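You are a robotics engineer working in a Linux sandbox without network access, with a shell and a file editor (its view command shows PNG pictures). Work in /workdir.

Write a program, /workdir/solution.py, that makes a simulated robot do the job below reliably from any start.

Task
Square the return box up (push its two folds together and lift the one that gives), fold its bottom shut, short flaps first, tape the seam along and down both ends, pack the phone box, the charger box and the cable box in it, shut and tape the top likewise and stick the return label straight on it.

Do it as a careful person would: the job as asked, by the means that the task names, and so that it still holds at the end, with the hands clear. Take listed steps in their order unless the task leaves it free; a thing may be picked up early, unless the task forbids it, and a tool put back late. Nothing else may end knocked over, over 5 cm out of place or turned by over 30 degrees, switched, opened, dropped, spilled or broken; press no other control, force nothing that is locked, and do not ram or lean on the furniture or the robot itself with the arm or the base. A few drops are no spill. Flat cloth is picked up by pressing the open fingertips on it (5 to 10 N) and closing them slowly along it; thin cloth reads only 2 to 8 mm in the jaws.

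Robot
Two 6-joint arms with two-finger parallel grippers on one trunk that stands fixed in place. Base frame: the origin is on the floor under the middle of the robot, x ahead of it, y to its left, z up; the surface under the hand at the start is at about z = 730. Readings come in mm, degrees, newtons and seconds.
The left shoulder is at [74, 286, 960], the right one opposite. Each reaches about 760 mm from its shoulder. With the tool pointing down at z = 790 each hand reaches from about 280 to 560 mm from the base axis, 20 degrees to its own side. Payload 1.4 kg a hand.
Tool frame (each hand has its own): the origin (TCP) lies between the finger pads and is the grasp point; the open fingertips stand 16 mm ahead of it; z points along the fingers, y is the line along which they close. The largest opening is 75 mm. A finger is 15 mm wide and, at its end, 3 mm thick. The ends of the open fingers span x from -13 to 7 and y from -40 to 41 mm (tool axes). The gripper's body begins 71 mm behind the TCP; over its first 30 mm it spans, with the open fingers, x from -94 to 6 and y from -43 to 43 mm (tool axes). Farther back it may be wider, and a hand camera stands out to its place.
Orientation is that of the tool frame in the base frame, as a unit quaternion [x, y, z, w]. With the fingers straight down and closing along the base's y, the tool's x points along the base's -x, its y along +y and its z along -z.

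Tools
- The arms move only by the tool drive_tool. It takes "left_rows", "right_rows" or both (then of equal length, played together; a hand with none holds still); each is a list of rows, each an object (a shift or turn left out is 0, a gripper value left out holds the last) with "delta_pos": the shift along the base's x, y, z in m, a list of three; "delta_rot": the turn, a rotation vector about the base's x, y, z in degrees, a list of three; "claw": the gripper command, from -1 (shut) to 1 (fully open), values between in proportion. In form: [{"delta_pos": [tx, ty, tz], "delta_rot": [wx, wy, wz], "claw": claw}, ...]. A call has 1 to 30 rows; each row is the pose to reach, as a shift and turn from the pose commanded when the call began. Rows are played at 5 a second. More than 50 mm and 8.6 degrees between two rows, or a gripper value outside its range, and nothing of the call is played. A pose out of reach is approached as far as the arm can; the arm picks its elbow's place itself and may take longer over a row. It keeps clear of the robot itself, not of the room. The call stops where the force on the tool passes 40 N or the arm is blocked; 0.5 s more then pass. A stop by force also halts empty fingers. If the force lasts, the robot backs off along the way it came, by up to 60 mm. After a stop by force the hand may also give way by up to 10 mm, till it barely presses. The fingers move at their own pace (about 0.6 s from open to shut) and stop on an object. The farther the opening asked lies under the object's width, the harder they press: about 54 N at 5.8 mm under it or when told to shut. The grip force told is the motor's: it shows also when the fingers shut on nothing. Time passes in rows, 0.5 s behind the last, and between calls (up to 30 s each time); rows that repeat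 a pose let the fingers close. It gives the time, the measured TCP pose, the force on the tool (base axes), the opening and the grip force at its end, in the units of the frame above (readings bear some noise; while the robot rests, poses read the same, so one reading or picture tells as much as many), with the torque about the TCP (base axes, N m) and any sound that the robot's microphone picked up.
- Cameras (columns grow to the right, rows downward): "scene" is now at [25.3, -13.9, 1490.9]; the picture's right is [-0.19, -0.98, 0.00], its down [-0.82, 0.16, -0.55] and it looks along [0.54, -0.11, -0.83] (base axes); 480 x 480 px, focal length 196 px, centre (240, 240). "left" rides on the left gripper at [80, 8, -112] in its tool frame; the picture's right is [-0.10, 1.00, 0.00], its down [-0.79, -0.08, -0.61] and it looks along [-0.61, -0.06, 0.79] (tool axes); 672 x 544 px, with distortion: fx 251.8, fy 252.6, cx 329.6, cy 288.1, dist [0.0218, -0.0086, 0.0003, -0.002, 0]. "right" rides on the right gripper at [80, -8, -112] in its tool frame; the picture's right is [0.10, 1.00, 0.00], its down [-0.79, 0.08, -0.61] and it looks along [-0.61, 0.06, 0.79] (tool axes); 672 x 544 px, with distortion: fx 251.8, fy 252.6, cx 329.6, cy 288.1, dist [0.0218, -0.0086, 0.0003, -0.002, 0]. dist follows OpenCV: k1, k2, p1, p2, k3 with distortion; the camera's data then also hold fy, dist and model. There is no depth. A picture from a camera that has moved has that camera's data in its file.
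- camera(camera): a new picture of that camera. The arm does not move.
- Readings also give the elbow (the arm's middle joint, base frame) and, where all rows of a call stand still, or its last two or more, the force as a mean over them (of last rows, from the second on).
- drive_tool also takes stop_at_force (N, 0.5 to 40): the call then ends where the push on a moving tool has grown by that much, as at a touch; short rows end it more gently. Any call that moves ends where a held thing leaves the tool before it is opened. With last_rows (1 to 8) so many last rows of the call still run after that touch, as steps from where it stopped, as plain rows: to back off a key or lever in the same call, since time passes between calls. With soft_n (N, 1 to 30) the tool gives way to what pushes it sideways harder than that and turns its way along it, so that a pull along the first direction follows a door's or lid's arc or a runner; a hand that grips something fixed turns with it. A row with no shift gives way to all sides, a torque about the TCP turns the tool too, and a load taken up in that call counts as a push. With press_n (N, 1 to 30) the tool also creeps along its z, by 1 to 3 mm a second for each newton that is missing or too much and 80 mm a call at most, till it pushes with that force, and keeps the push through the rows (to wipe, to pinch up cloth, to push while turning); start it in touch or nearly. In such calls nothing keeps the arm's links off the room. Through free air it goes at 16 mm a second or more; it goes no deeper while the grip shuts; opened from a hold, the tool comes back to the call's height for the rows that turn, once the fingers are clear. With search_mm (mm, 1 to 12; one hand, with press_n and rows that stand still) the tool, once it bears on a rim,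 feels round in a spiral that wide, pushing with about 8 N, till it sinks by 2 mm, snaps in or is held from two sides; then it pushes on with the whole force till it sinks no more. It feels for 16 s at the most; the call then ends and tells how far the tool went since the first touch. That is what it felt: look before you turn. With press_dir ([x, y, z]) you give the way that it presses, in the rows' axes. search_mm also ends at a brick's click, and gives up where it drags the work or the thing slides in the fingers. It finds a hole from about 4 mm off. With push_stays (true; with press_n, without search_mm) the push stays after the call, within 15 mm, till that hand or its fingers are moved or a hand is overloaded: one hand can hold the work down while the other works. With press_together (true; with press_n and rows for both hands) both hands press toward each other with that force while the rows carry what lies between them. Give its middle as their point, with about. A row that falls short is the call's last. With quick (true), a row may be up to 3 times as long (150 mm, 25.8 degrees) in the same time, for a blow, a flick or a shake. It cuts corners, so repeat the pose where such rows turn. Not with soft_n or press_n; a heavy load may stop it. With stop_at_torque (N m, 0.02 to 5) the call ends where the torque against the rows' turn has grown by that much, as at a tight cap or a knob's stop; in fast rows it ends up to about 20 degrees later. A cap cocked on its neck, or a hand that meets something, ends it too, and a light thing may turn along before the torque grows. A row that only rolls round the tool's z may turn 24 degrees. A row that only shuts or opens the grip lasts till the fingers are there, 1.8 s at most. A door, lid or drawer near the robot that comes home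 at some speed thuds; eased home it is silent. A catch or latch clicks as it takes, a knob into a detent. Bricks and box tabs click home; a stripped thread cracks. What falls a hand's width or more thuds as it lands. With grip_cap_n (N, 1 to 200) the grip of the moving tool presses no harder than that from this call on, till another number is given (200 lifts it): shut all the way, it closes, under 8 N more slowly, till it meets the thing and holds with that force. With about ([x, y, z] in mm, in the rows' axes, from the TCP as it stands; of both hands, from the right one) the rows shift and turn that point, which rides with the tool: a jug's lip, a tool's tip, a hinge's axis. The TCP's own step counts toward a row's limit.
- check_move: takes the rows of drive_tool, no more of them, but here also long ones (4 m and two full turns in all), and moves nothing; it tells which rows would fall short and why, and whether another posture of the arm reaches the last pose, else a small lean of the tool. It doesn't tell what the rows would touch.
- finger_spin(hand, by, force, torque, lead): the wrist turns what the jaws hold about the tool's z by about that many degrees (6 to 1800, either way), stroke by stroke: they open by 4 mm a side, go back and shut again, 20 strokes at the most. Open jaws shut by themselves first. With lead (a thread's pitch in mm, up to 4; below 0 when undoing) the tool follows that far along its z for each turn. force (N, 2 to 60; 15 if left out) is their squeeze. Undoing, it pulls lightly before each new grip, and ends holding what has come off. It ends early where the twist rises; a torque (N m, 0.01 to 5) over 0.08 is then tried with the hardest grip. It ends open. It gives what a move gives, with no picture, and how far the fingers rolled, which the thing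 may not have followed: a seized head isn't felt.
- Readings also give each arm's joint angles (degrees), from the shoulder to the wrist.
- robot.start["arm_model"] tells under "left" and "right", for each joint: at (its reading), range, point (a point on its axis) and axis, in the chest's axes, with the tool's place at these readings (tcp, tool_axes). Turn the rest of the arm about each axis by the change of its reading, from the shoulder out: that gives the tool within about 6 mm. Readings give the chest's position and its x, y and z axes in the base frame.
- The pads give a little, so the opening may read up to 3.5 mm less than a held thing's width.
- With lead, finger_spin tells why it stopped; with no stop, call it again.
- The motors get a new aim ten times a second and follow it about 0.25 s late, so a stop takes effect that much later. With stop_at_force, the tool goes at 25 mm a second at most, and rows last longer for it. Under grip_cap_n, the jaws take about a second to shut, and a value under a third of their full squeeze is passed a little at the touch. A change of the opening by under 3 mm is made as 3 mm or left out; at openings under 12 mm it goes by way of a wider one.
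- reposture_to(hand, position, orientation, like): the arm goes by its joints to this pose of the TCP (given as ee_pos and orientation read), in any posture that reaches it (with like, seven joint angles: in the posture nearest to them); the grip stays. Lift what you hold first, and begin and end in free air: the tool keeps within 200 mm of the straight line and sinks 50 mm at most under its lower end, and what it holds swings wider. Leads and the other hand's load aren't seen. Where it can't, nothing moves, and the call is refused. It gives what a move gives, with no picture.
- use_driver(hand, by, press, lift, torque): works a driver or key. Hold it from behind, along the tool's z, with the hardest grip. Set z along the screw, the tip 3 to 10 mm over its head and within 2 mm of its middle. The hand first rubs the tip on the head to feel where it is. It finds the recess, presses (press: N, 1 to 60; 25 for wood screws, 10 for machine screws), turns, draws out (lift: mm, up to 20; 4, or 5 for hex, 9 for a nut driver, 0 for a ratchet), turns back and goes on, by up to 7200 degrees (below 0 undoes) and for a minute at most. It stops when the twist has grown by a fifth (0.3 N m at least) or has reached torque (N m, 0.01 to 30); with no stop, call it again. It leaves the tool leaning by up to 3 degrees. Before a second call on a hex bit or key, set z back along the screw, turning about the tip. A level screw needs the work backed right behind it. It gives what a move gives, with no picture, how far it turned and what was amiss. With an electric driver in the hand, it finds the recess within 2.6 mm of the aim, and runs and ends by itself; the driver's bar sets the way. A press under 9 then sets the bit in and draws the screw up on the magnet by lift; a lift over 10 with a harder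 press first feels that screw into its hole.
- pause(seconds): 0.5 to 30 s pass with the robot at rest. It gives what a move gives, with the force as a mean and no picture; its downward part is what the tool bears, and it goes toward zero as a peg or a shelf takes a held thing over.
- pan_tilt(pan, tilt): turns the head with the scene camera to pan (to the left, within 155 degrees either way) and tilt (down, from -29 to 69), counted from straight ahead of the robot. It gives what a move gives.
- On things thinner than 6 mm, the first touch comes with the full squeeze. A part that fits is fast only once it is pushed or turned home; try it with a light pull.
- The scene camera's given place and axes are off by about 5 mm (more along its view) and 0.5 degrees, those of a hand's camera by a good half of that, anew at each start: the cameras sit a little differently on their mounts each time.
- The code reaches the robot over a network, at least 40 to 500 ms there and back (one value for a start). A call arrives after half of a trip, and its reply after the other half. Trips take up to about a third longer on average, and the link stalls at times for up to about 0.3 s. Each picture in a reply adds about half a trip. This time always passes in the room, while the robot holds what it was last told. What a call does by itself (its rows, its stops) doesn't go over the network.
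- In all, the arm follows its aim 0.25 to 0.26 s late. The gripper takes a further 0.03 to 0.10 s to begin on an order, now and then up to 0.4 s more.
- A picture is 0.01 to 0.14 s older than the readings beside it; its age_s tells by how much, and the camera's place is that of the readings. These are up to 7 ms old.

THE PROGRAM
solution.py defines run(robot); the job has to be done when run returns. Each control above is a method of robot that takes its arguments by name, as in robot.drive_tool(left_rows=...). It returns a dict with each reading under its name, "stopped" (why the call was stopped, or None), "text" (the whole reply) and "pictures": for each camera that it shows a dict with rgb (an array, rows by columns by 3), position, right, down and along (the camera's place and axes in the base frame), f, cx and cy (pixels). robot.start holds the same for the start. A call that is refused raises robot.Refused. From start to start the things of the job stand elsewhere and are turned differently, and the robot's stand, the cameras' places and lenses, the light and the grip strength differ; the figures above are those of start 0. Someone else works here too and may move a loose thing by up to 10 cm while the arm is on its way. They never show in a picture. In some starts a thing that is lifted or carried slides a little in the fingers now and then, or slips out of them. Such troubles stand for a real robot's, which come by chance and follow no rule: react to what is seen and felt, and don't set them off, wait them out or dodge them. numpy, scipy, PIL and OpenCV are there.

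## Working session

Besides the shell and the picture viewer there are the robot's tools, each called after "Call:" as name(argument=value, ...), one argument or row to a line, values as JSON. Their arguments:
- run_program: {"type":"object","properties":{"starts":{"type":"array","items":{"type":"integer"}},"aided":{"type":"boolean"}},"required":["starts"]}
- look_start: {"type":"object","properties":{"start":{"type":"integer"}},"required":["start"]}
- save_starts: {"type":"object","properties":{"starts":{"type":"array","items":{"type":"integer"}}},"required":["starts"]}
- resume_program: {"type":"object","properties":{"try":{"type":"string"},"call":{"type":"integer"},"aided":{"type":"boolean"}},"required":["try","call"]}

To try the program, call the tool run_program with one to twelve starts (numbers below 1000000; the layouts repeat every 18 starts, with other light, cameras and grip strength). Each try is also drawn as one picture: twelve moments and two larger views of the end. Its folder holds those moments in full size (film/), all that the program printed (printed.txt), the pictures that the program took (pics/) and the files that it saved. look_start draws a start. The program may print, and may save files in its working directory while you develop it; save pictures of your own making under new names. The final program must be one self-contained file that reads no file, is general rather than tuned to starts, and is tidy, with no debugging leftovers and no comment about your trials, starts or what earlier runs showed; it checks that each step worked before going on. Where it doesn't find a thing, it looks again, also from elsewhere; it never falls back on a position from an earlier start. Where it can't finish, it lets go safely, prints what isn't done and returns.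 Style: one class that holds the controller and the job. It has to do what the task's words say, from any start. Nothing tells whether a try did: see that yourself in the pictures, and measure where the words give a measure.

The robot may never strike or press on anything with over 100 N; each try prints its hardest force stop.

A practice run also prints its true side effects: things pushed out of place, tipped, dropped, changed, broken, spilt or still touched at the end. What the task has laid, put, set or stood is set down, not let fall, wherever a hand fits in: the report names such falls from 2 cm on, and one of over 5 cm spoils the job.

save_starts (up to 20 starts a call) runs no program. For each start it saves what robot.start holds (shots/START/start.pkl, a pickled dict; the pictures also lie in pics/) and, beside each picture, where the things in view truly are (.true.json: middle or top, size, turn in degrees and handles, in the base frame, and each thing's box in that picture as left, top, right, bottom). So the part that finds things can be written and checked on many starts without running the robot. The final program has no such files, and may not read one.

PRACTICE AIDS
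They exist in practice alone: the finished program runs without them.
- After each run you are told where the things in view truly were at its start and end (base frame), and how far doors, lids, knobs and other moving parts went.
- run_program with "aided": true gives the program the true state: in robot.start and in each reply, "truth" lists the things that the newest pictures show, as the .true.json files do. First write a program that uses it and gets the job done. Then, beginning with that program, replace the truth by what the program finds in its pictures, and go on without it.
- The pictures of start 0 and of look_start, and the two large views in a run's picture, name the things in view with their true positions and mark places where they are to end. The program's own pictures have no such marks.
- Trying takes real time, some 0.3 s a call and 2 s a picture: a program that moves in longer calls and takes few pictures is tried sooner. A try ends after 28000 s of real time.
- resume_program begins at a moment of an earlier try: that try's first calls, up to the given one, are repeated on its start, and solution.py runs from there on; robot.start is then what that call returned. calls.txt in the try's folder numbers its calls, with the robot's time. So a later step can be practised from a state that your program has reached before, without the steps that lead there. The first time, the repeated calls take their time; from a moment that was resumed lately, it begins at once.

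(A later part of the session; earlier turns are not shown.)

```bash
cd /workdir; cat src/b_things.py src/c_ctl.py
```

```text
# ---------------------------------------------------------------- the things
ITEMS = {"phone": np.array([138, 58, 30.0]), "charger": np.array([70, 50, 34.0]), "cable": np.array([85, 46, 26.0])}
LABEL_HEIGHT = 805.0
# How a thing differs from the table in log(red / green), log(blue / green) and log(green), scaled to about one.
COLOURS = {"box": (1.8, -1.8, 0), "phone": (1.5, -1.5, 2.8), "label": (0, 0, 3.5), "leaflet": (1, -1, 4), "charger": (-1.6, 1.6, 0),
           "cable": (0.5, -1.2, 0), "gun": (1.6, 1.6, 0)}
GRID = np.stack(np.meshgrid(np.arange(150, 1000, 4.0), np.arange(-950, 600, 4.0), 0, indexing="ij"), -1)[:, :, 0]
FLAPS = ("left", "right", "near", "far")


def placed(parts, origin, axes):
    return [(origin + axes @ centre, axes @ turn, half) for centre, turn, half in parts]


def board(start, along, length, across, width, outward):
    """A panel of card, from the middle of one edge of its inner face."""
    return block(start + along * length / 2 + 2 * outward, (length, width, 4), np.column_stack([along, across, outward]))


def box_parts(skew, flaps, far_end):
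    """The box about its middle: x along the long walls, z toward the end whose flaps are given."""
    short, slant = cos(skew) * X + sin(skew) * Y, sin(skew) * X - cos(skew) * Y
    walls = [(-95 * X, -slant, short, 140, 42), (95 * X, slant, short, 140, 42), (-70 * short, -Y, X, 190, 46), (70 * short, Y, X, 190, 46)]
    parts = [board(middle - height * Z, Z, 2 * height, across, width, out) for middle, out, across, width, height in walls]
    for end, angles in ((Z, flaps), (-Z, [far_end] * 4)):
        for (middle, out, across, width, height), angle in zip(walls, angles):
            along, outward = cos(angle) * end - sin(angle) * out, cos(angle) * out + sin(angle) * end
            parts.append(board(middle + 2 * (out - outward) + height * end, along, 70, across, width - 2, outward))
    return parts


def gun_parts(whole):
    """The tape gun about its middle, lying on its side: its red handle and hub, or all of it."""
    handle = [block((-92, -17, 0), (122, 22, 34))]
    if whole:
        return handle + [block((32, 8.5, 0), (100, 100, 58), turned(angle * Z)) for angle in (0, 45)] + [block((115, -38, 0), (76, 50, 58))]
    return handle + [block((32, 8.5, 27), (72, 19.3, 1), turned(angle * Z)) for angle in range(0, 180, 30)]


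def shape(name, whole):
    """Blocks about the place on the table under a thing: what shows of it in its colour, or all of it."""
    if name == "gun":
        return placed(gun_parts(whole), 29 * Z, np.eye(3))
    if name == "leaflet":
        return [block((0, -31, 132), (420, 3, 295), turned(-26 * X))]
    if name == "label":
        return [block((0, 0, 75), (76, 114, 0.4))] + [block((0, 26, 37), (120, 118, 74))] * whole
    size = ITEMS[name]
    return [block(size[2] * Z, (*size[:2], 0.4))] if name == "phone" and not whole else [block(size[2] / 2 * Z, size)]


# ---------------------------------------------------------------- pictures
def project(view, eye, points):
    """Pixels of points for a camera at eye (position, axes)."""
    local = (points - eye[0]) @ eye[1]
    depth = np.maximum(local[..., 2], 1.0)
    x, y = np.clip(local[..., 0] / depth, -2, 2), np.clip(local[..., 1] / depth, -2, 2)
    k1, k2, p1, p2 = view.dist[:4]
    r = x * x + y * y
    gain = 1 + k1 * r + k2 * np.minimum(r, 4) ** 2
    return np.stack([x * gain + 2 * p1 * x * y + p2 * (r + 2 * x * x), y * gain + p1 * (r + 2 * y * y) + 2 * p2 * x * y], -1) * view.focal + view.centre


def sample(image, pixels):
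    """The image at the pixels; NaN outside of it."""
    flat = pixels.reshape(-1, 2).astype(np.float32)
    padded = np.concatenate([flat, np.zeros((-len(flat) % 1024 or 1024, 2), np.float32)]).reshape(-1, 1024, 2)
    values = cv2.remap(image, padded, None, cv2.INTER_LINEAR, borderValue=(np.nan,) * 3)
    return values.reshape(-1, *image.shape[2:])[:len(flat)].reshape(pixels.shape[:-1] + image.shape[2:])


def first_hits(origin, points, parts):
    """For each point and part, how far past the point the ray to it enters the part; inf if it never does."""
    centres, axes, halves = map(np.array, zip(*parts))
    distance = np.linalg.norm(points - origin, axis=1, keepdims=True)
    ray = np.einsum("nk,mkj->nmj", (points - origin) / distance, axes) + 1e-12
    start = np.einsum("mk,mkj->mj", origin - centres, axes)
    a, b = (-halves - start) / ray, (halves - start) / ray
    enter, leave = np.minimum(a, b).max(-1), np.maximum(a, b).min(-1)
    return np.where((enter < leave) & (enter > 0), enter - distance, np.inf)


def outline(parts, others, origin, spacing):
    """Points where the parts stand out against what is behind them, seen from origin, spacing radians apart."""
    owner, local, along = [], [], []
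    for index, (centre, axes, half) in enumerate(parts):
        seen_from = (origin - centre) @ axes
        for a in np.flatnonzero(half > 6):
            b, c = (a + 1) % 3, (a + 2) % 3
            for signs in itertools.product((-1, 1), repeat=2):
                if (signs[0] * seen_from[b] > half[b]) != (signs[1] * seen_from[c] > half[c]):
                    count = 2 + int(2 * half[a] * np.hypot(seen_from[b], seen_from[c]) / (seen_from @ seen_from) / spacing)
                    edge = np.empty((count, 3))
                    edge[:, a], edge[:, [b, c]] = np.linspace(-1, 1, 2 * count + 1)[1::2] * (half[a] - 2), signs * half[[b, c]]
                    owner, local, along = owner + [index] * count, local + list(edge), along + [axes[:, a]] * count
    marks = SimpleNamespace(owner=np.array(owner), local=np.array(local))
    points = points_of(marks, parts)
    out = np.cross(points - origin, along)
    out *= np.sign(((points - np.array([part[0] for part in parts])[owner]) * out).sum(1))[:, None] / np.linalg.norm(out, axis=1, keepdims=True)
    behind = first_hits(origin, points + 4 * out, parts).min(1)
    keep = (first_hits(origin, points, parts + others).min(1) > -1.5) & (behind > 15)
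    return SimpleNamespace(owner=marks.owner[keep], local=marks.local[keep], points=points[keep], out=out[keep], outer=np.isinf(behind[keep]))


def points_of(marks, parts):
    centres, axes, _ = map(np.array, zip(*parts))
    return centres[marks.owner] + np.einsum("nij,nj->ni", axes[marks.owner], marks.local)


def contrast(view, name, inner, outer):
    """How much more the inner pixels look like the thing than the outer ones, up to 1; NaN where unseen."""
    return np.clip((sample(view.tones, inner) - sample(view.tones, outer)) @ COLOURS[name], -0.5, 1)


def find_edges(view, name, pixels, normals, outer, reach):
    """How far along each normal the picture shows the edge, and how clear it is (0 to 1)."""
    steps = np.arange(-reach - 1.5, reach + 1.6, 0.5)
    line = pixels[:, None] + steps[:, None] * normals[:, None]
    colour, tone = sample(view.rgb, line), sample(view.tones, line) @ COLOURS[name]
    slope = np.linalg.norm(colour[:, 4:-2] - colour[:, 2:-4], axis=-1) / (colour[:, 3:-3].sum(-1) + 60)
    likely = np.where(outer[:, None], np.clip(1.6 * (tone[:, :-6] - tone[:, 6:]), 0.02, 1), 0.5)
    slope, steps, rows = np.nan_to_num(slope), steps[3:-3], np.arange(len(pixels))
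    peak = np.pad((slope[:, 1:-1] >= slope[:, :-2]) & (slope[:, 1:-1] > slope[:, 2:]), ((0, 0), (1, 1)))
    merit = np.nan_to_num(peak * np.sqrt(slope / 0.02) * likely)
    best = (merit * np.exp(-0.5 * (steps / reach) ** 2)).argmax(1).clip(1, len(steps) - 2)
    before, here, after = (slope[rows, best + i] for i in (-1, 0, 1))
    fine = np.clip(0.25 * (after - before) / np.maximum(2 * here - before - after, 1e-9), -0.25, 0.25)
    return steps[best] + fine, np.where(np.isnan(tone).any(1), np.nan, np.minimum(merit[rows, best], 1))


class Packer:
    """The controller and the job. A step that goes wrong raises RuntimeError."""

    def __init__(self, robot):
        self.robot = robot
        self.now = robot.start
        self.offsets = {hand: np.zeros(6) for hand in HANDS}
        self.mounts = {camera: np.zeros(6) for camera in HANDS + ("scene",)}
        self.opening = {hand: self.width(hand) for hand in HANDS}
        self.held = dict.fromkeys(HANDS)
        self.command, self.aim, self.give = {}, {}, {}
        self.things = {}
        self.stance = "lying"
        self.bottom_shut = False
        self.heard = []
        self.random = np.random.default_rng(0)

    # ------------------------------------------------------------ readings
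    def width(self, hand):
        return self.now[hand + "_gripper_width"]

    def reading(self, hand):
        return np.array(self.now[hand + "_ee_pos"], float), Rotation.from_quat(self.now[hand + "_orientation"]).as_matrix()

    def read_joints(self, hand):
        return np.delete(np.array(self.now[hand + "_joint angles"], float), 2)

    def weights(self, hand):
        held = self.held[hand]
        return [(held.centre, -held.weight * Z)] if held else []

    def slack(self, hand, q, loads):
        """True joint angles less their readings."""
        return self.offsets[hand] + FLEX * joint_torques(hand, q, loads + [(np.array([-44, 0, -96.0]), -9 * Z)])

    def joints(self, hand):
        q = self.read_joints(hand)
        return q + self.slack(hand, q, self.weights(hand))

    def where(self, hand, at=TIP):
        position, axes = tool_pose(hand, self.joints(hand))
        return position + axes @ at

    def miss(self, hand):
        """From the aim to where that point of the tool has got to."""
        return self.where(hand, self.aim[hand].at) - self.aim[hand].point

    # ------------------------------------------------------------ motion
    def rebase(self):
        """Take the arms' present poses as their commands."""
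        for hand in HANDS:
            position, axes = self.reading(hand)
            try:
                self.now = self.robot.reposture_to(hand=hand, position=position.tolist(), orientation=Rotation.from_matrix(axes).as_quat().tolist(),
                                                   like=list(self.now[hand + "_joint angles"]))
            except self.robot.Refused:
                pass
            self.command[hand] = position, axes
            q = joints_for(hand, position, axes)
            self.give[hand] = self.slack(hand, q, self.weights(hand))
            self.aim[hand] = Spot(*tool_pose(hand, q + self.give[hand]), TCP)

    def give_at(self, hand, spot):
        """True joint angles less those to command, so that the soft arm holds the spot with its push."""
        q = joints_for(hand, *pose_of(spot))
        loads = self.weights(hand) + [(spot.at, -spot.push)]
        return self.slack(hand, q, loads) + np.degrees(joint_torques(hand, q, loads) / STIFFNESS)

    def go(self, step=30.0, turn=6.0, rows=1, **paths):
        """Lead one hand or both in straight lines through a spot or a list of them."""
        paths = {hand: path if isinstance(path, list) else [path] for hand, path in paths.items()}
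        commands = {hand: [] for hand in paths}
        last = {hand: (self.aim[hand], self.give[hand], self.opening[hand]) for hand in paths}
        for index in range(max(map(len, paths.values()))):
            legs, count = {}, rows
            for hand, path in paths.items():
                spot = path[min(index, len(path) - 1)]
                if joint_room(joints_for(hand, *pose_of(spot))) < -1:
                    raise RuntimeError(f"the {hand} hand cannot reach its aim")
                position, axes = pose_of(last[hand][0])
                start, spin = position + axes @ spot.at, turn_of(spot.axes @ axes.T)
                legs[hand] = spot, start, axes, spin
                count = max(count, int(np.ceil(max(np.linalg.norm(spot.point - start) / step, np.linalg.norm(spin) / turn))))
            for hand, (spot, start, axes, spin) in legs.items():
                _, give0, opening0 = last[hand]
                give, opening = self.give_at(hand, spot), opening0 if spot.opening is None else spot.opening
                for t in np.arange(1, count + 1) / count:
                    q = joints_for(hand, *pose_of(Spot(start + t * (spot.point - start), turned(t * spin) @ axes, spot.at)))
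                    if np.isnan(q[0]):
                        raise RuntimeError(f"the {hand} hand's way is out of reach")
                    commands[hand].append((*tool_pose(hand, q - give0 - t * (give - give0)), opening0 + t * (opening - opening0)))
                last[hand] = spot, give, opening
        self.play(commands)
        for hand in paths:
            self.aim[hand], self.give[hand], self.opening[hand] = last[hand]

    def play(self, commands, **options):
        """Send commanded poses and openings as rows, splitting steps that are too long for one."""
        rows = {hand: [] for hand in commands}
        for poses in zip(*commands.values()):
            before = [row[-1] if row else self.command[hand] for hand, row in rows.items()]
            steps = [(b[0] - a[0], turn_of(b[1] @ a[1].T)) for a, b in zip(before, poses)]
            count = 1 + int(max(max(np.linalg.norm(shift) / 48, np.linalg.norm(spin) / 8.3) for shift, spin in steps))
            for row, a, b, (shift, spin) in zip(rows.values(), before, poses, steps):
                row += [(a[0] + t * shift, turned(t * spin) @ a[1], b[2]) for t in np.arange(1, count + 1) / count]
        for first in range(0, max(map(len, rows.values())), 30):
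            call = {}
            for hand, row in rows.items():
                position, axes = self.command[hand]
                call[hand + "_rows"] = [{"delta_pos": ((p - position) / 1000).tolist(), "delta_rot": turn_of(a @ axes.T).tolist(),
                                         "claw": float(np.clip(2 * opening / OPEN - 1, -1, 1))} for p, a, opening in row[first:first + 30]]
                self.command[hand] = row[first:first + 30][-1][:2]
            self.now = self.robot.drive_tool(**call, **options)
            self.heard += str(self.now.get("heard", "")).replace(",", " ").split()
            trouble = self.now["stopped"] or next((key for key in self.now if "out of reach" in key), None)
            if trouble:
                if "left the tool" in trouble:
                    self.held.update({hand: None for hand in HANDS if hand + " hand" in trouble})
                self.rebase()
                raise RuntimeError(trouble)

    def grip(self, hand, opening, force=200):
        """Work the fingers with the arm still, and give the width they come to."""
        self.opening[hand] = opening
        self.play({hand: [(*self.command[hand], opening)] * (3 if opening else 6)}, grip_cap_n=force)
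        return self.width(hand)

    def shift(self, hand, by, **options):
        """Move straight on from the aim and stop pushing."""
        self.go(**{hand: moved(self.aim[hand], by, push=TCP, opening=None)}, **options)

    # ------------------------------------------------------------ finding a way
    def balls(self, hand, opening=None):
        balls = hand_balls(self.opening[hand] if opening is None else opening)
        return np.vstack([balls, self.held[hand].balls]) if self.held[hand] else balls

    def obstacles(self, but=()):
        carried = [held.name for held in self.held.values() if held]
        return [part for name in self.things if name not in (*but, *carried) for part in self.parts(name, whole=True)]

    def clearance(self, hand, q, balls, blocks):
        """Room between the arm at joint angles q (n, 6) and the blocks, the table, the trunk and the other arm."""
        mine = arm_balls(hand, q, balls)
        theirs = arm_balls(OTHER[hand], self.joints(OTHER[hand]), self.balls(OTHER[hand]))
        theirs = theirs[(np.arange(len(theirs)) % 7 == 0) | (theirs[:, 3] > 15)]
        some = mine[:, (np.arange(mine.shape[1]) % 5 == 0) | (mine[0, :, 3] > 15)]
        apart = np.linalg.norm(some[:, :, None, :3] - theirs[:, :3], axis=-1) - some[:, :, None, 3] - theirs[:, 3]
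        return np.minimum(gap(mine, blocks + TRUNK + [TABLE_TOP]), apart.min((1, 2)) - 22)

    def route(self, hand, start, goal, balls, blocks):
        """Joint angles along the shortest way found that keeps clear of everything."""
        ends = np.array([start, goal])
        ends_room, ends_balls = self.clearance(hand, ends, balls, blocks), arm_balls(hand, ends, balls[::16])[..., :3]

        def free(q, room):
            off = np.linalg.norm(arm_balls(hand, q, balls[::16])[:, None, :, :3] - ends_balls, axis=-1).max(-1)
            return self.clearance(hand, q, balls, blocks) >= np.minimum(room, (ends_room - 2 + 0.12 * off).min(-1))

        def length(a, b):
            return np.linalg.norm((b - a) * [9, 9, 7, 4.5, 3.5, 3], axis=-1)

        def between(a, b):
            return np.linspace(a, b, 2 + int(length(a, b) / 22))

        if free(between(start, goal), 35).all():
            return ends
        lifts = [joints_for(hand, p + rise * Z - back * axes[:, 2], axes) for p, axes in zip(*tool_pose(hand, ends))
                 for rise, back in ((50, 0), (120, 0), (200, 0), (0, 70), (60, 70))]
        for room, spread in ((35, 1.0), (22, 1.3), (12, 1.6)):
            loose = start + self.random.uniform(-0.1, 1.1, (60, 1)).clip(0, 1) * (goal - start)
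            loose += spread * self.random.normal([0, -12, -4, 0, 0, 0], [12, 12, 14, 20, 14, 18], (60, 6))
            nodes = np.vstack([lifts, loose])
            nodes = nodes[joint_room(nodes) > 7]
            nodes = np.vstack([ends, nodes[free(nodes, room)]])
            queue, reached = [(0.0, 0.0, (0,))], set()
            while queue:
                _, cost, way = heapq.heappop(queue)
                if way[-1] in reached or len(way) > 1 and not free(between(*nodes[list(way[-2:])]), room).all():
                    continue
                if way[-1] == 1:
                    return nodes[list(way)]
                reached.add(way[-1])
                for i in set(range(len(nodes))) - reached:
                    further = cost + length(nodes[way[-1]], nodes[i]) + 40
                    heapq.heappush(queue, (further + length(nodes[i], goal), further, way + (i,)))
        raise RuntimeError(f"no free way for the {hand} hand")

    def travel(self, hand, spot, but=()):
        """Bring the hand to the spot through free air, round whatever is in the way."""
        goal = joints_for(hand, *pose_of(spot))
        if joint_room(goal) < 0:
            raise RuntimeError(f"the {hand} hand cannot reach its aim")
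        opening = self.opening[hand] if spot.opening is None else spot.opening
        start = joints_for(hand, *pose_of(self.aim[hand]))
        way = self.route(hand, start, goal, self.balls(hand, max(opening, self.opening[hand])), self.obstacles(but))
        spots = []
        for a, b in zip(way, way[1:]):
            positions, axes = tool_pose(hand, np.linspace(a, b, 9))
            count = 1 + int(max(np.linalg.norm(np.diff(positions, axis=0), axis=1).max() / 34,
                                np.linalg.norm(turn_of(axes[1:] @ axes[:-1].transpose(0, 2, 1)), axis=1).max() / 7) * 8)
            spots += [Spot(*tool_pose(hand, a + t * (b - a)), TCP) for t in np.r_[1:count + 1, count] / count]
        spots[-1] = spot
        self.go(step=48, turn=8.3, **{hand: spots})

    def park(self, *hands):
        for hand in hands or HANDS:
            if np.abs(self.joints(hand) - PARK).max() > 4:
                self.travel(hand, Spot(*tool_pose(hand, PARK), TCP))
```

```bash
cd /workdir; cat src/d_see.py
```

```text
    # ------------------------------------------------------------ where things are
    def box_pose(self, state):
        """Middle and axes of the box; a lying one has its z toward the robot."""
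        x, y, yaw, skew = state[:4]
        u, w = heading(yaw), heading(yaw + 90)
        if self.stance == "lying":
            return np.array([x, y, TABLE + 4 + 70 * sin(skew)]), np.column_stack([u, Z, -w])
        return np.array([x, y, TABLE + (48 if self.bottom_shut else 116)]), np.column_stack([u, w, Z])

    def parts(self, name, whole=False, state=None):
        """The thing as blocks. Its state is x, y and yaw; the box adds its skew and the angles of its four upper flaps."""
        state = self.things[name] if state is None else state
        if name == "box":
            return placed(box_parts(state[3], state[4:], 90 * self.bottom_shut), *self.box_pose(state))
        return placed(shape(name, whole), np.array([*state[:2], TABLE]), turned(state[2] * Z))

    def picture(self, camera):
        """A new view, with the arms blanked out of it."""
        shot = self.robot.camera(camera=camera)["pictures"][camera]
        left, _, right = np.linalg.svd(np.column_stack([shot["right"], shot["down"], shot["along"]]))
        rgb = cv2.GaussianBlur(np.asarray(shot["rgb"], np.float32), (0, 0), 0.7)
        view = SimpleNamespace(camera=camera, position=np.array(shot["position"], float), axes=left @ right, nudge=np.zeros(6), rgb=rgb,
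                               focal=np.array([shot["f"], shot.get("fy", shot["f"])]), centre=np.array([shot["cx"], shot["cy"]]),
                               dist=shot.get("dist", np.zeros(5)))
        if camera in HANDS:
            position, axes = tool_pose(camera, self.read_joints(camera))
            view.position, view.axes = (view.position - position) @ axes, axes.T @ view.axes
            view.joints = self.joints(camera) - self.offsets[camera]
        red, green, blue = np.log(rgb + 3).transpose(2, 0, 1)
        view.tones = np.dstack([red - green, blue - green, green])
        eye, hidden = self.eye(view), np.zeros(green.shape, np.uint8)
        for hand in HANDS:
            balls = arm_balls(hand, self.joints(hand), hand_balls(self.width(hand)))
            depths = (balls[:, :3] - eye[0]) @ eye[1][:, 2]
            for pixel, depth, radius in zip(project(view, eye, balls[:, :3]), depths, balls[:, 3] + (8 if hand == camera else 16)):
                if depth > radius + 15:
                    cv2.circle(hidden, pixel.astype(int), int(shot["f"] * radius / depth), 1, -1)
        view.tones[hidden > 0] = np.nan
        return view

    def eye(self, view):
        """The camera's place and axes, as far as they are known."""
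        error = self.mounts[view.camera] + view.nudge
        position, axes = view.position + view.axes @ error[:3], view.axes @ turned(error[3:])
        if view.camera not in HANDS:
            return position, axes
        tcp, tool = tool_pose(view.camera, view.joints + self.offsets[view.camera])
        return tcp + tool @ position, tool @ axes

    def marks(self, name, view, spacing):
        return outline(self.parts(name), self.obstacles(but=[name]), self.eye(view)[0], spacing / view.focal[0])

    def find(self, name, view, but=()):
        """Search the whole table for a thing that lies on it; its best place, and how well that fits."""
        flat = self.parts(name, state=np.r_[0, 0, 0, 2, np.zeros(4)])
        height = max(centre[2] for centre, _, _ in flat)
        flat = [(centre * [1, 1, 0], axes, half + 30 * np.abs(axes[2])) for centre, axes, half in flat]
        grid = GRID + height * Z
        tones = self.against_table(view, grid)
        free = self.covered(view, grid, [self.table]) & ~self.covered(view, grid, self.obstacles(but=[name, *but]))
        tone = np.nan_to_num(np.clip(tones @ COLOURS[name], -0.5 * (name == "label"), 1)) * free
        tone = cv2.morphologyEx(tone, cv2.MORPH_CLOSE, np.ones((5, 5) if name == "phone" else (3, 3)))
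        size = 4 * int(max(np.linalg.norm(centre) + half[:2].max() for centre, _, half in flat) / 4) + 60
        patch = np.stack(np.meshgrid(*[np.arange(-size, size + 1, 4.0)] * 2, 0, 0, indexing="ij"), -1)[:, :, 0]
        best = -np.inf, None
        for yaw in np.arange(-180, 180 if name == "gun" else 0, 7.5):
            away = gap(patch, placed(flat, TCP, turned(yaw * Z)))
            inside, ring = away < 0, (away > 10) & (away < 30)
            fit = cv2.filter2D(tone, -1, inside / inside.sum() - ring / ring.sum())
            if fit.max() > best[0]:
                best = fit.max(), np.array([*grid[np.unravel_index(fit.argmax(), fit.shape)][:2], yaw])
        return best[::-1]

    def covered(self, view, grid, blocks):
        """Where on the grid the view shows one of the blocks."""
        eye, mask = self.eye(view), np.zeros(view.tones.shape[:2], np.float32)
        for centre, axes, half in blocks:
            corners = project(view, eye, centre + (np.array(list(itertools.product((-1, 1), repeat=3))) * (half + 3)) @ axes.T)
            cv2.fillConvexPoly(mask, cv2.convexHull(np.round(corners).astype(np.int32)), 1)
        return sample(mask, project(view, eye, grid)) > 0.5

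    def against_table(self, view, points):
        """The view's tones at the points, less that of the bare table."""
        middle = np.array(list(itertools.product(range(250, 680, 15), range(-500, 200, 15), [TABLE])))
        table, tones = (sample(view.tones, project(view, self.eye(view), where)) for where in (middle, points))
        return tones - np.nanmedian(table, axis=0)

    def map_table(self, view):
        """Take the table's rim from a view of it."""
        tones = np.nan_to_num(self.against_table(view, GRID + TABLE * Z), nan=9)
        bare = (np.abs(tones[..., 0] - tones[..., 1]) < 0.07) & (np.abs(tones[..., 2]) < 0.35)
        _, labels, stats, _ = cv2.connectedComponentsWithStats(cv2.morphologyEx(bare.astype(np.uint8), cv2.MORPH_OPEN, np.ones((5, 5))))
        points = GRID[labels == 1 + stats[1:, cv2.CC_STAT_AREA].argmax()]
        centre, size, yaw = cv2.minAreaRect(points[:, :2].astype(np.float32))
        self.table = block((*centre, TABLE), (size[0] - 24, size[1] - 24, 0), turned(yaw * Z))

    def seek(self, name, views, reach, swing):
        """Move a thing to where, within reach and swing of its place, its outline fits the views best."""
        state, step = self.things[name], max(reach / 8, 3.0)
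        shifts = np.array(list(itertools.product(*[np.arange(-reach, reach + 1, step)] * 2, [0])))
        turns, middle = np.linspace(-swing, swing, 2 * int(swing / 5) + 3), np.array([*state[:2], 0])
        score = np.zeros((len(turns), len(shifts))) - 0.5 * np.linalg.norm(shifts, axis=1) / reach - 0.5 * np.abs(turns[:, None]) / swing
        for view in views:
            marks, eye = self.marks(name, view, 5 if view.camera == "scene" else 20), self.eye(view)
            pairs = (marks.points + np.array([-1, 1])[:, None, None] * (step + 2) * marks.out)[:, marks.outer] - middle
            for row, turn in zip(score, turns):
                inner, outer = project(view, eye, (pairs @ turned(turn * Z).T + middle)[:, None] + shifts[:, None])
                row += np.nan_to_num(contrast(view, name, inner, outer), nan=0.25).sum(1)
        turn, shift = np.unravel_index(score.argmax(), score.shape)
        state[:3] += *shifts[shift, :2], turns[turn]
        return score.max()

    def align(self, view, names):
        """Turn the view's camera till the things' outlines fit it."""
        for span, step in ((7, 1.4), (1.4, 0.7)):
            (position, axes), nods = self.eye(view), np.arange(-span, span + 0.1, step)
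            turns = np.array(list(itertools.product(nods, nods, np.linspace(-0.7, 0.7, 5) * span)))
            score = -0.1 * np.linalg.norm(turns, axis=1)
            for name in names:
                marks = self.marks(name, view, 12)
                wide = np.radians(step) * np.linalg.norm(marks.points - position, axis=1, keepdims=True) * marks.out
                inner, outer = (project(view, (position, axes @ turned(turns)), marks.points + side * wide) for side in (-1, 1))
                score += np.nan_to_num(contrast(view, name, inner, outer), nan=0.25).sum(1)
            view.nudge[3:] += turns[score.argmax()]

    def mount_from_fingers(self, views):
        """What is known of a hand camera's mount, as mean and spread, from where it sees the open fingertips."""
        view, equations = views[0], []
        backdrop = np.sort([view.rgb[..., 1] for view in views], axis=0)[-2:].mean(0)
        for side in (-1, 1):
            tip = np.array([6.2, 38.5 * side, 15.5])
            guess = project(view, (view.position, view.axes), tip)
            patch = cv2.resize(cv2.getRectSubPix(backdrop, (35, 35), guess.tolist()), None, fx=4, fy=4, interpolation=cv2.INTER_CUBIC)
            rows, columns = np.nonzero(patch <= np.percentile(patch, (3, 60)).mean())
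            apex = guess + (np.array([columns[rows < rows.min() + 5].mean(), rows.min()]) - 69.5) / 4
            across = np.c_[np.eye(2), (view.centre - apex) / view.focal]
            equations += list(np.c_[across, across @ ((tip - view.position) @ view.axes)])
        equations = np.array(equations)
        shift, miss = np.linalg.lstsq(equations[:, :3], equations[:, 3], rcond=None)[:2]
        if miss.sum() > 1.5 or np.abs(shift).max() > 15:
            return np.zeros(6), np.array([2.5, 2.5, 5, 0.25, 0.25, 0.25])
        return np.r_[shift, 0, 0, 0], np.array([0.7, 0.7, 1.2, 0.25, 0.25, 0.25])

    def fit(self, views, spreads, reaches, calibrate=None):
        """Adjust the things, within the spreads given for their states, till their outlines lie on the views' edges.

        With calibrate (mean and spread of each camera's mount), the arms' offsets and the cameras' mounts are adjusted too.
        Gives, for each thing and view, the number of outline points that lie on an edge and the number in sight.
        """
        unknown = {name: (self.things[name], self.things[name].copy(), np.array(spread, float)) for name, spread in spreads.items()}
        for index, view in enumerate(views):
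            unknown[index] = view.nudge, np.zeros(6), np.repeat([0.5, 0.05] if view.camera == "scene" else [1.2, 0.25], 3)
            if calibrate:
                unknown["mount", view.camera] = self.mounts[view.camera], *calibrate[view.camera]
            if calibrate and view.camera in HANDS:
                unknown["offset", view.camera] = self.offsets[view.camera], np.zeros(6), np.array([0.8, 0.9, 1.5, 2.5, 1.3, 2.1])
        ends = np.cumsum([len(value) for value, _, _ in unknown.values()])
        slots = {key: slice(end - len(unknown[key][0]), end) for key, end in zip(unknown, ends)}

        def varied(key, function):
            value, results = unknown[key][0], []
            for i in range(len(value)):
                value[i] += 0.01
                results.append(function())
                value[i] -= 0.01
            return results

        for reach in reaches:
            rows, misses, weights, tally = [], [], [], {name: np.zeros((len(views), 2)) for name in spreads}
            shapes = {name: (self.parts(name), varied(name, lambda: self.parts(name))) for name in spreads}
            for index, view in enumerate(views):
                eye, span = self.eye(view), max(1.5, reach / 2) if view.camera == "scene" else reach
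                eyes = {key: varied(key, lambda: self.eye(view)) for key in (index, ("mount", view.camera), ("offset", view.camera)) if key in unknown}
                for name, (parts, others) in shapes.items():
                    marks = self.marks(name, view, 3 if view.camera == "scene" else 6)
                    pixels = project(view, eye, marks.points)
                    normals = project(view, eye, marks.points + marks.out) - pixels
                    tangents = project(view, eye, marks.points + np.cross(marks.out, marks.points - eye[0]) / 300) - pixels
                    tangents /= np.linalg.norm(tangents, axis=1, keepdims=True) + 1e-9
                    normals -= tangents * (normals * tangents).sum(1, keepdims=True)
                    normals /= np.linalg.norm(normals, axis=1, keepdims=True) + 1e-9
                    miss, clear = find_edges(view, name, pixels, normals, marks.outer, span)
                    tally[name][index] = ((clear > 0.3) & (np.abs(miss) < 1.5) & marks.outer).sum(), (~np.isnan(clear) & marks.outer).sum()
                    row = np.zeros((len(pixels), ends[-1]))
                    changed = {key: [project(view, other, marks.points) for other in eyes[key]] for key in eyes}
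                    changed[name] = [project(view, eye, points_of(marks, other)) for other in others]
                    for key, results in changed.items():
                        row[:, slots[key]] = ((np.array(results) - pixels) * normals).sum(-1).T / 0.01
                    use = clear > 0.1
                    rows, misses, weights = rows + [row[use]], misses + [np.c_[miss, np.full(len(miss), span)][use]], weights + [clear[use]]
            rows, (misses, spans), weights = np.vstack(rows), np.vstack(misses).T, np.concatenate(weights)
            off, spread = (np.concatenate([part(*entry) for entry in unknown.values()]) for part in (lambda v, m, s: v - m, lambda v, m, s: s))
            change, loose = np.zeros(ends[-1]), np.zeros(ends[-1])
            for index in range(len(views)):
                loose[slots[index]] = 0.1
            for scale in (2, 1, 0.5, 0.3, 0.3):
                trust = 0.3 * weights / (1 + ((misses - rows @ change) / (scale * spans)) ** 2) ** 2
                firm = 1 / (spread ** 2 + loose * (off + change) ** 2 + 1e-8)
                change = np.linalg.solve(rows.T @ (rows * trust[:, None]) + np.diag(firm), rows.T @ (trust * misses) - firm * off)
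            for key, (value, _, _) in unknown.items():
                value += change[slots[key]]
        return tally

    def survey_table(self, view):
        """Find everything in a view of the whole table; give the names of what was not found."""
        self.map_table(view)
        trials = []
        for place in itertools.product((600, 800), (-400, -200, 0, 200)):
            self.things["leaflet"] = np.array([*place, -90.0])
            self.seek("leaflet", [view], 110, 15)
            trials.append((self.seek("leaflet", [view], 30, 6), self.things["leaflet"]))
        self.things["leaflet"] = max(trials, key=lambda trial: trial[0])[1]
        for name in ("box", "gun", "label", "charger", "cable", "phone"):
            if name not in self.things:
                state, fit = self.find(name, view)
                self.fits[name] = fit
                if fit > 0.3:
                    self.things[name] = np.r_[state, 2, 0, 0, 0, 0] if name == "box" else state
                    self.seek(name, [view], 12, 90 if name == "charger" else 12)

    def calibrate(self, views):
        """Fit the arms' offsets, the cameras' mounts and the things' places to views from many postures."""
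        mounts = {hand: self.mount_from_fingers([view for view in views if view.camera == hand]) for hand in HANDS}
        mounts["scene"] = np.zeros(6), np.array([2, 2, 4, 0.2, 0.2, 0.2])
        spreads = {name: np.pad([15, 15, 6], (0, len(state) - 3)) for name, state in self.things.items()}
        self.fit(views[:1], spreads, (6, 4, 3))
        for reaches in ((12, 8, 5, 3), (5, 3, 2, 2)):
            for view in views[1:]:
                view.nudge[:] = 0
                self.align(view, ("box", "label", *ITEMS))
            tally = self.fit(views, spreads, reaches, mounts)
        return tally
```

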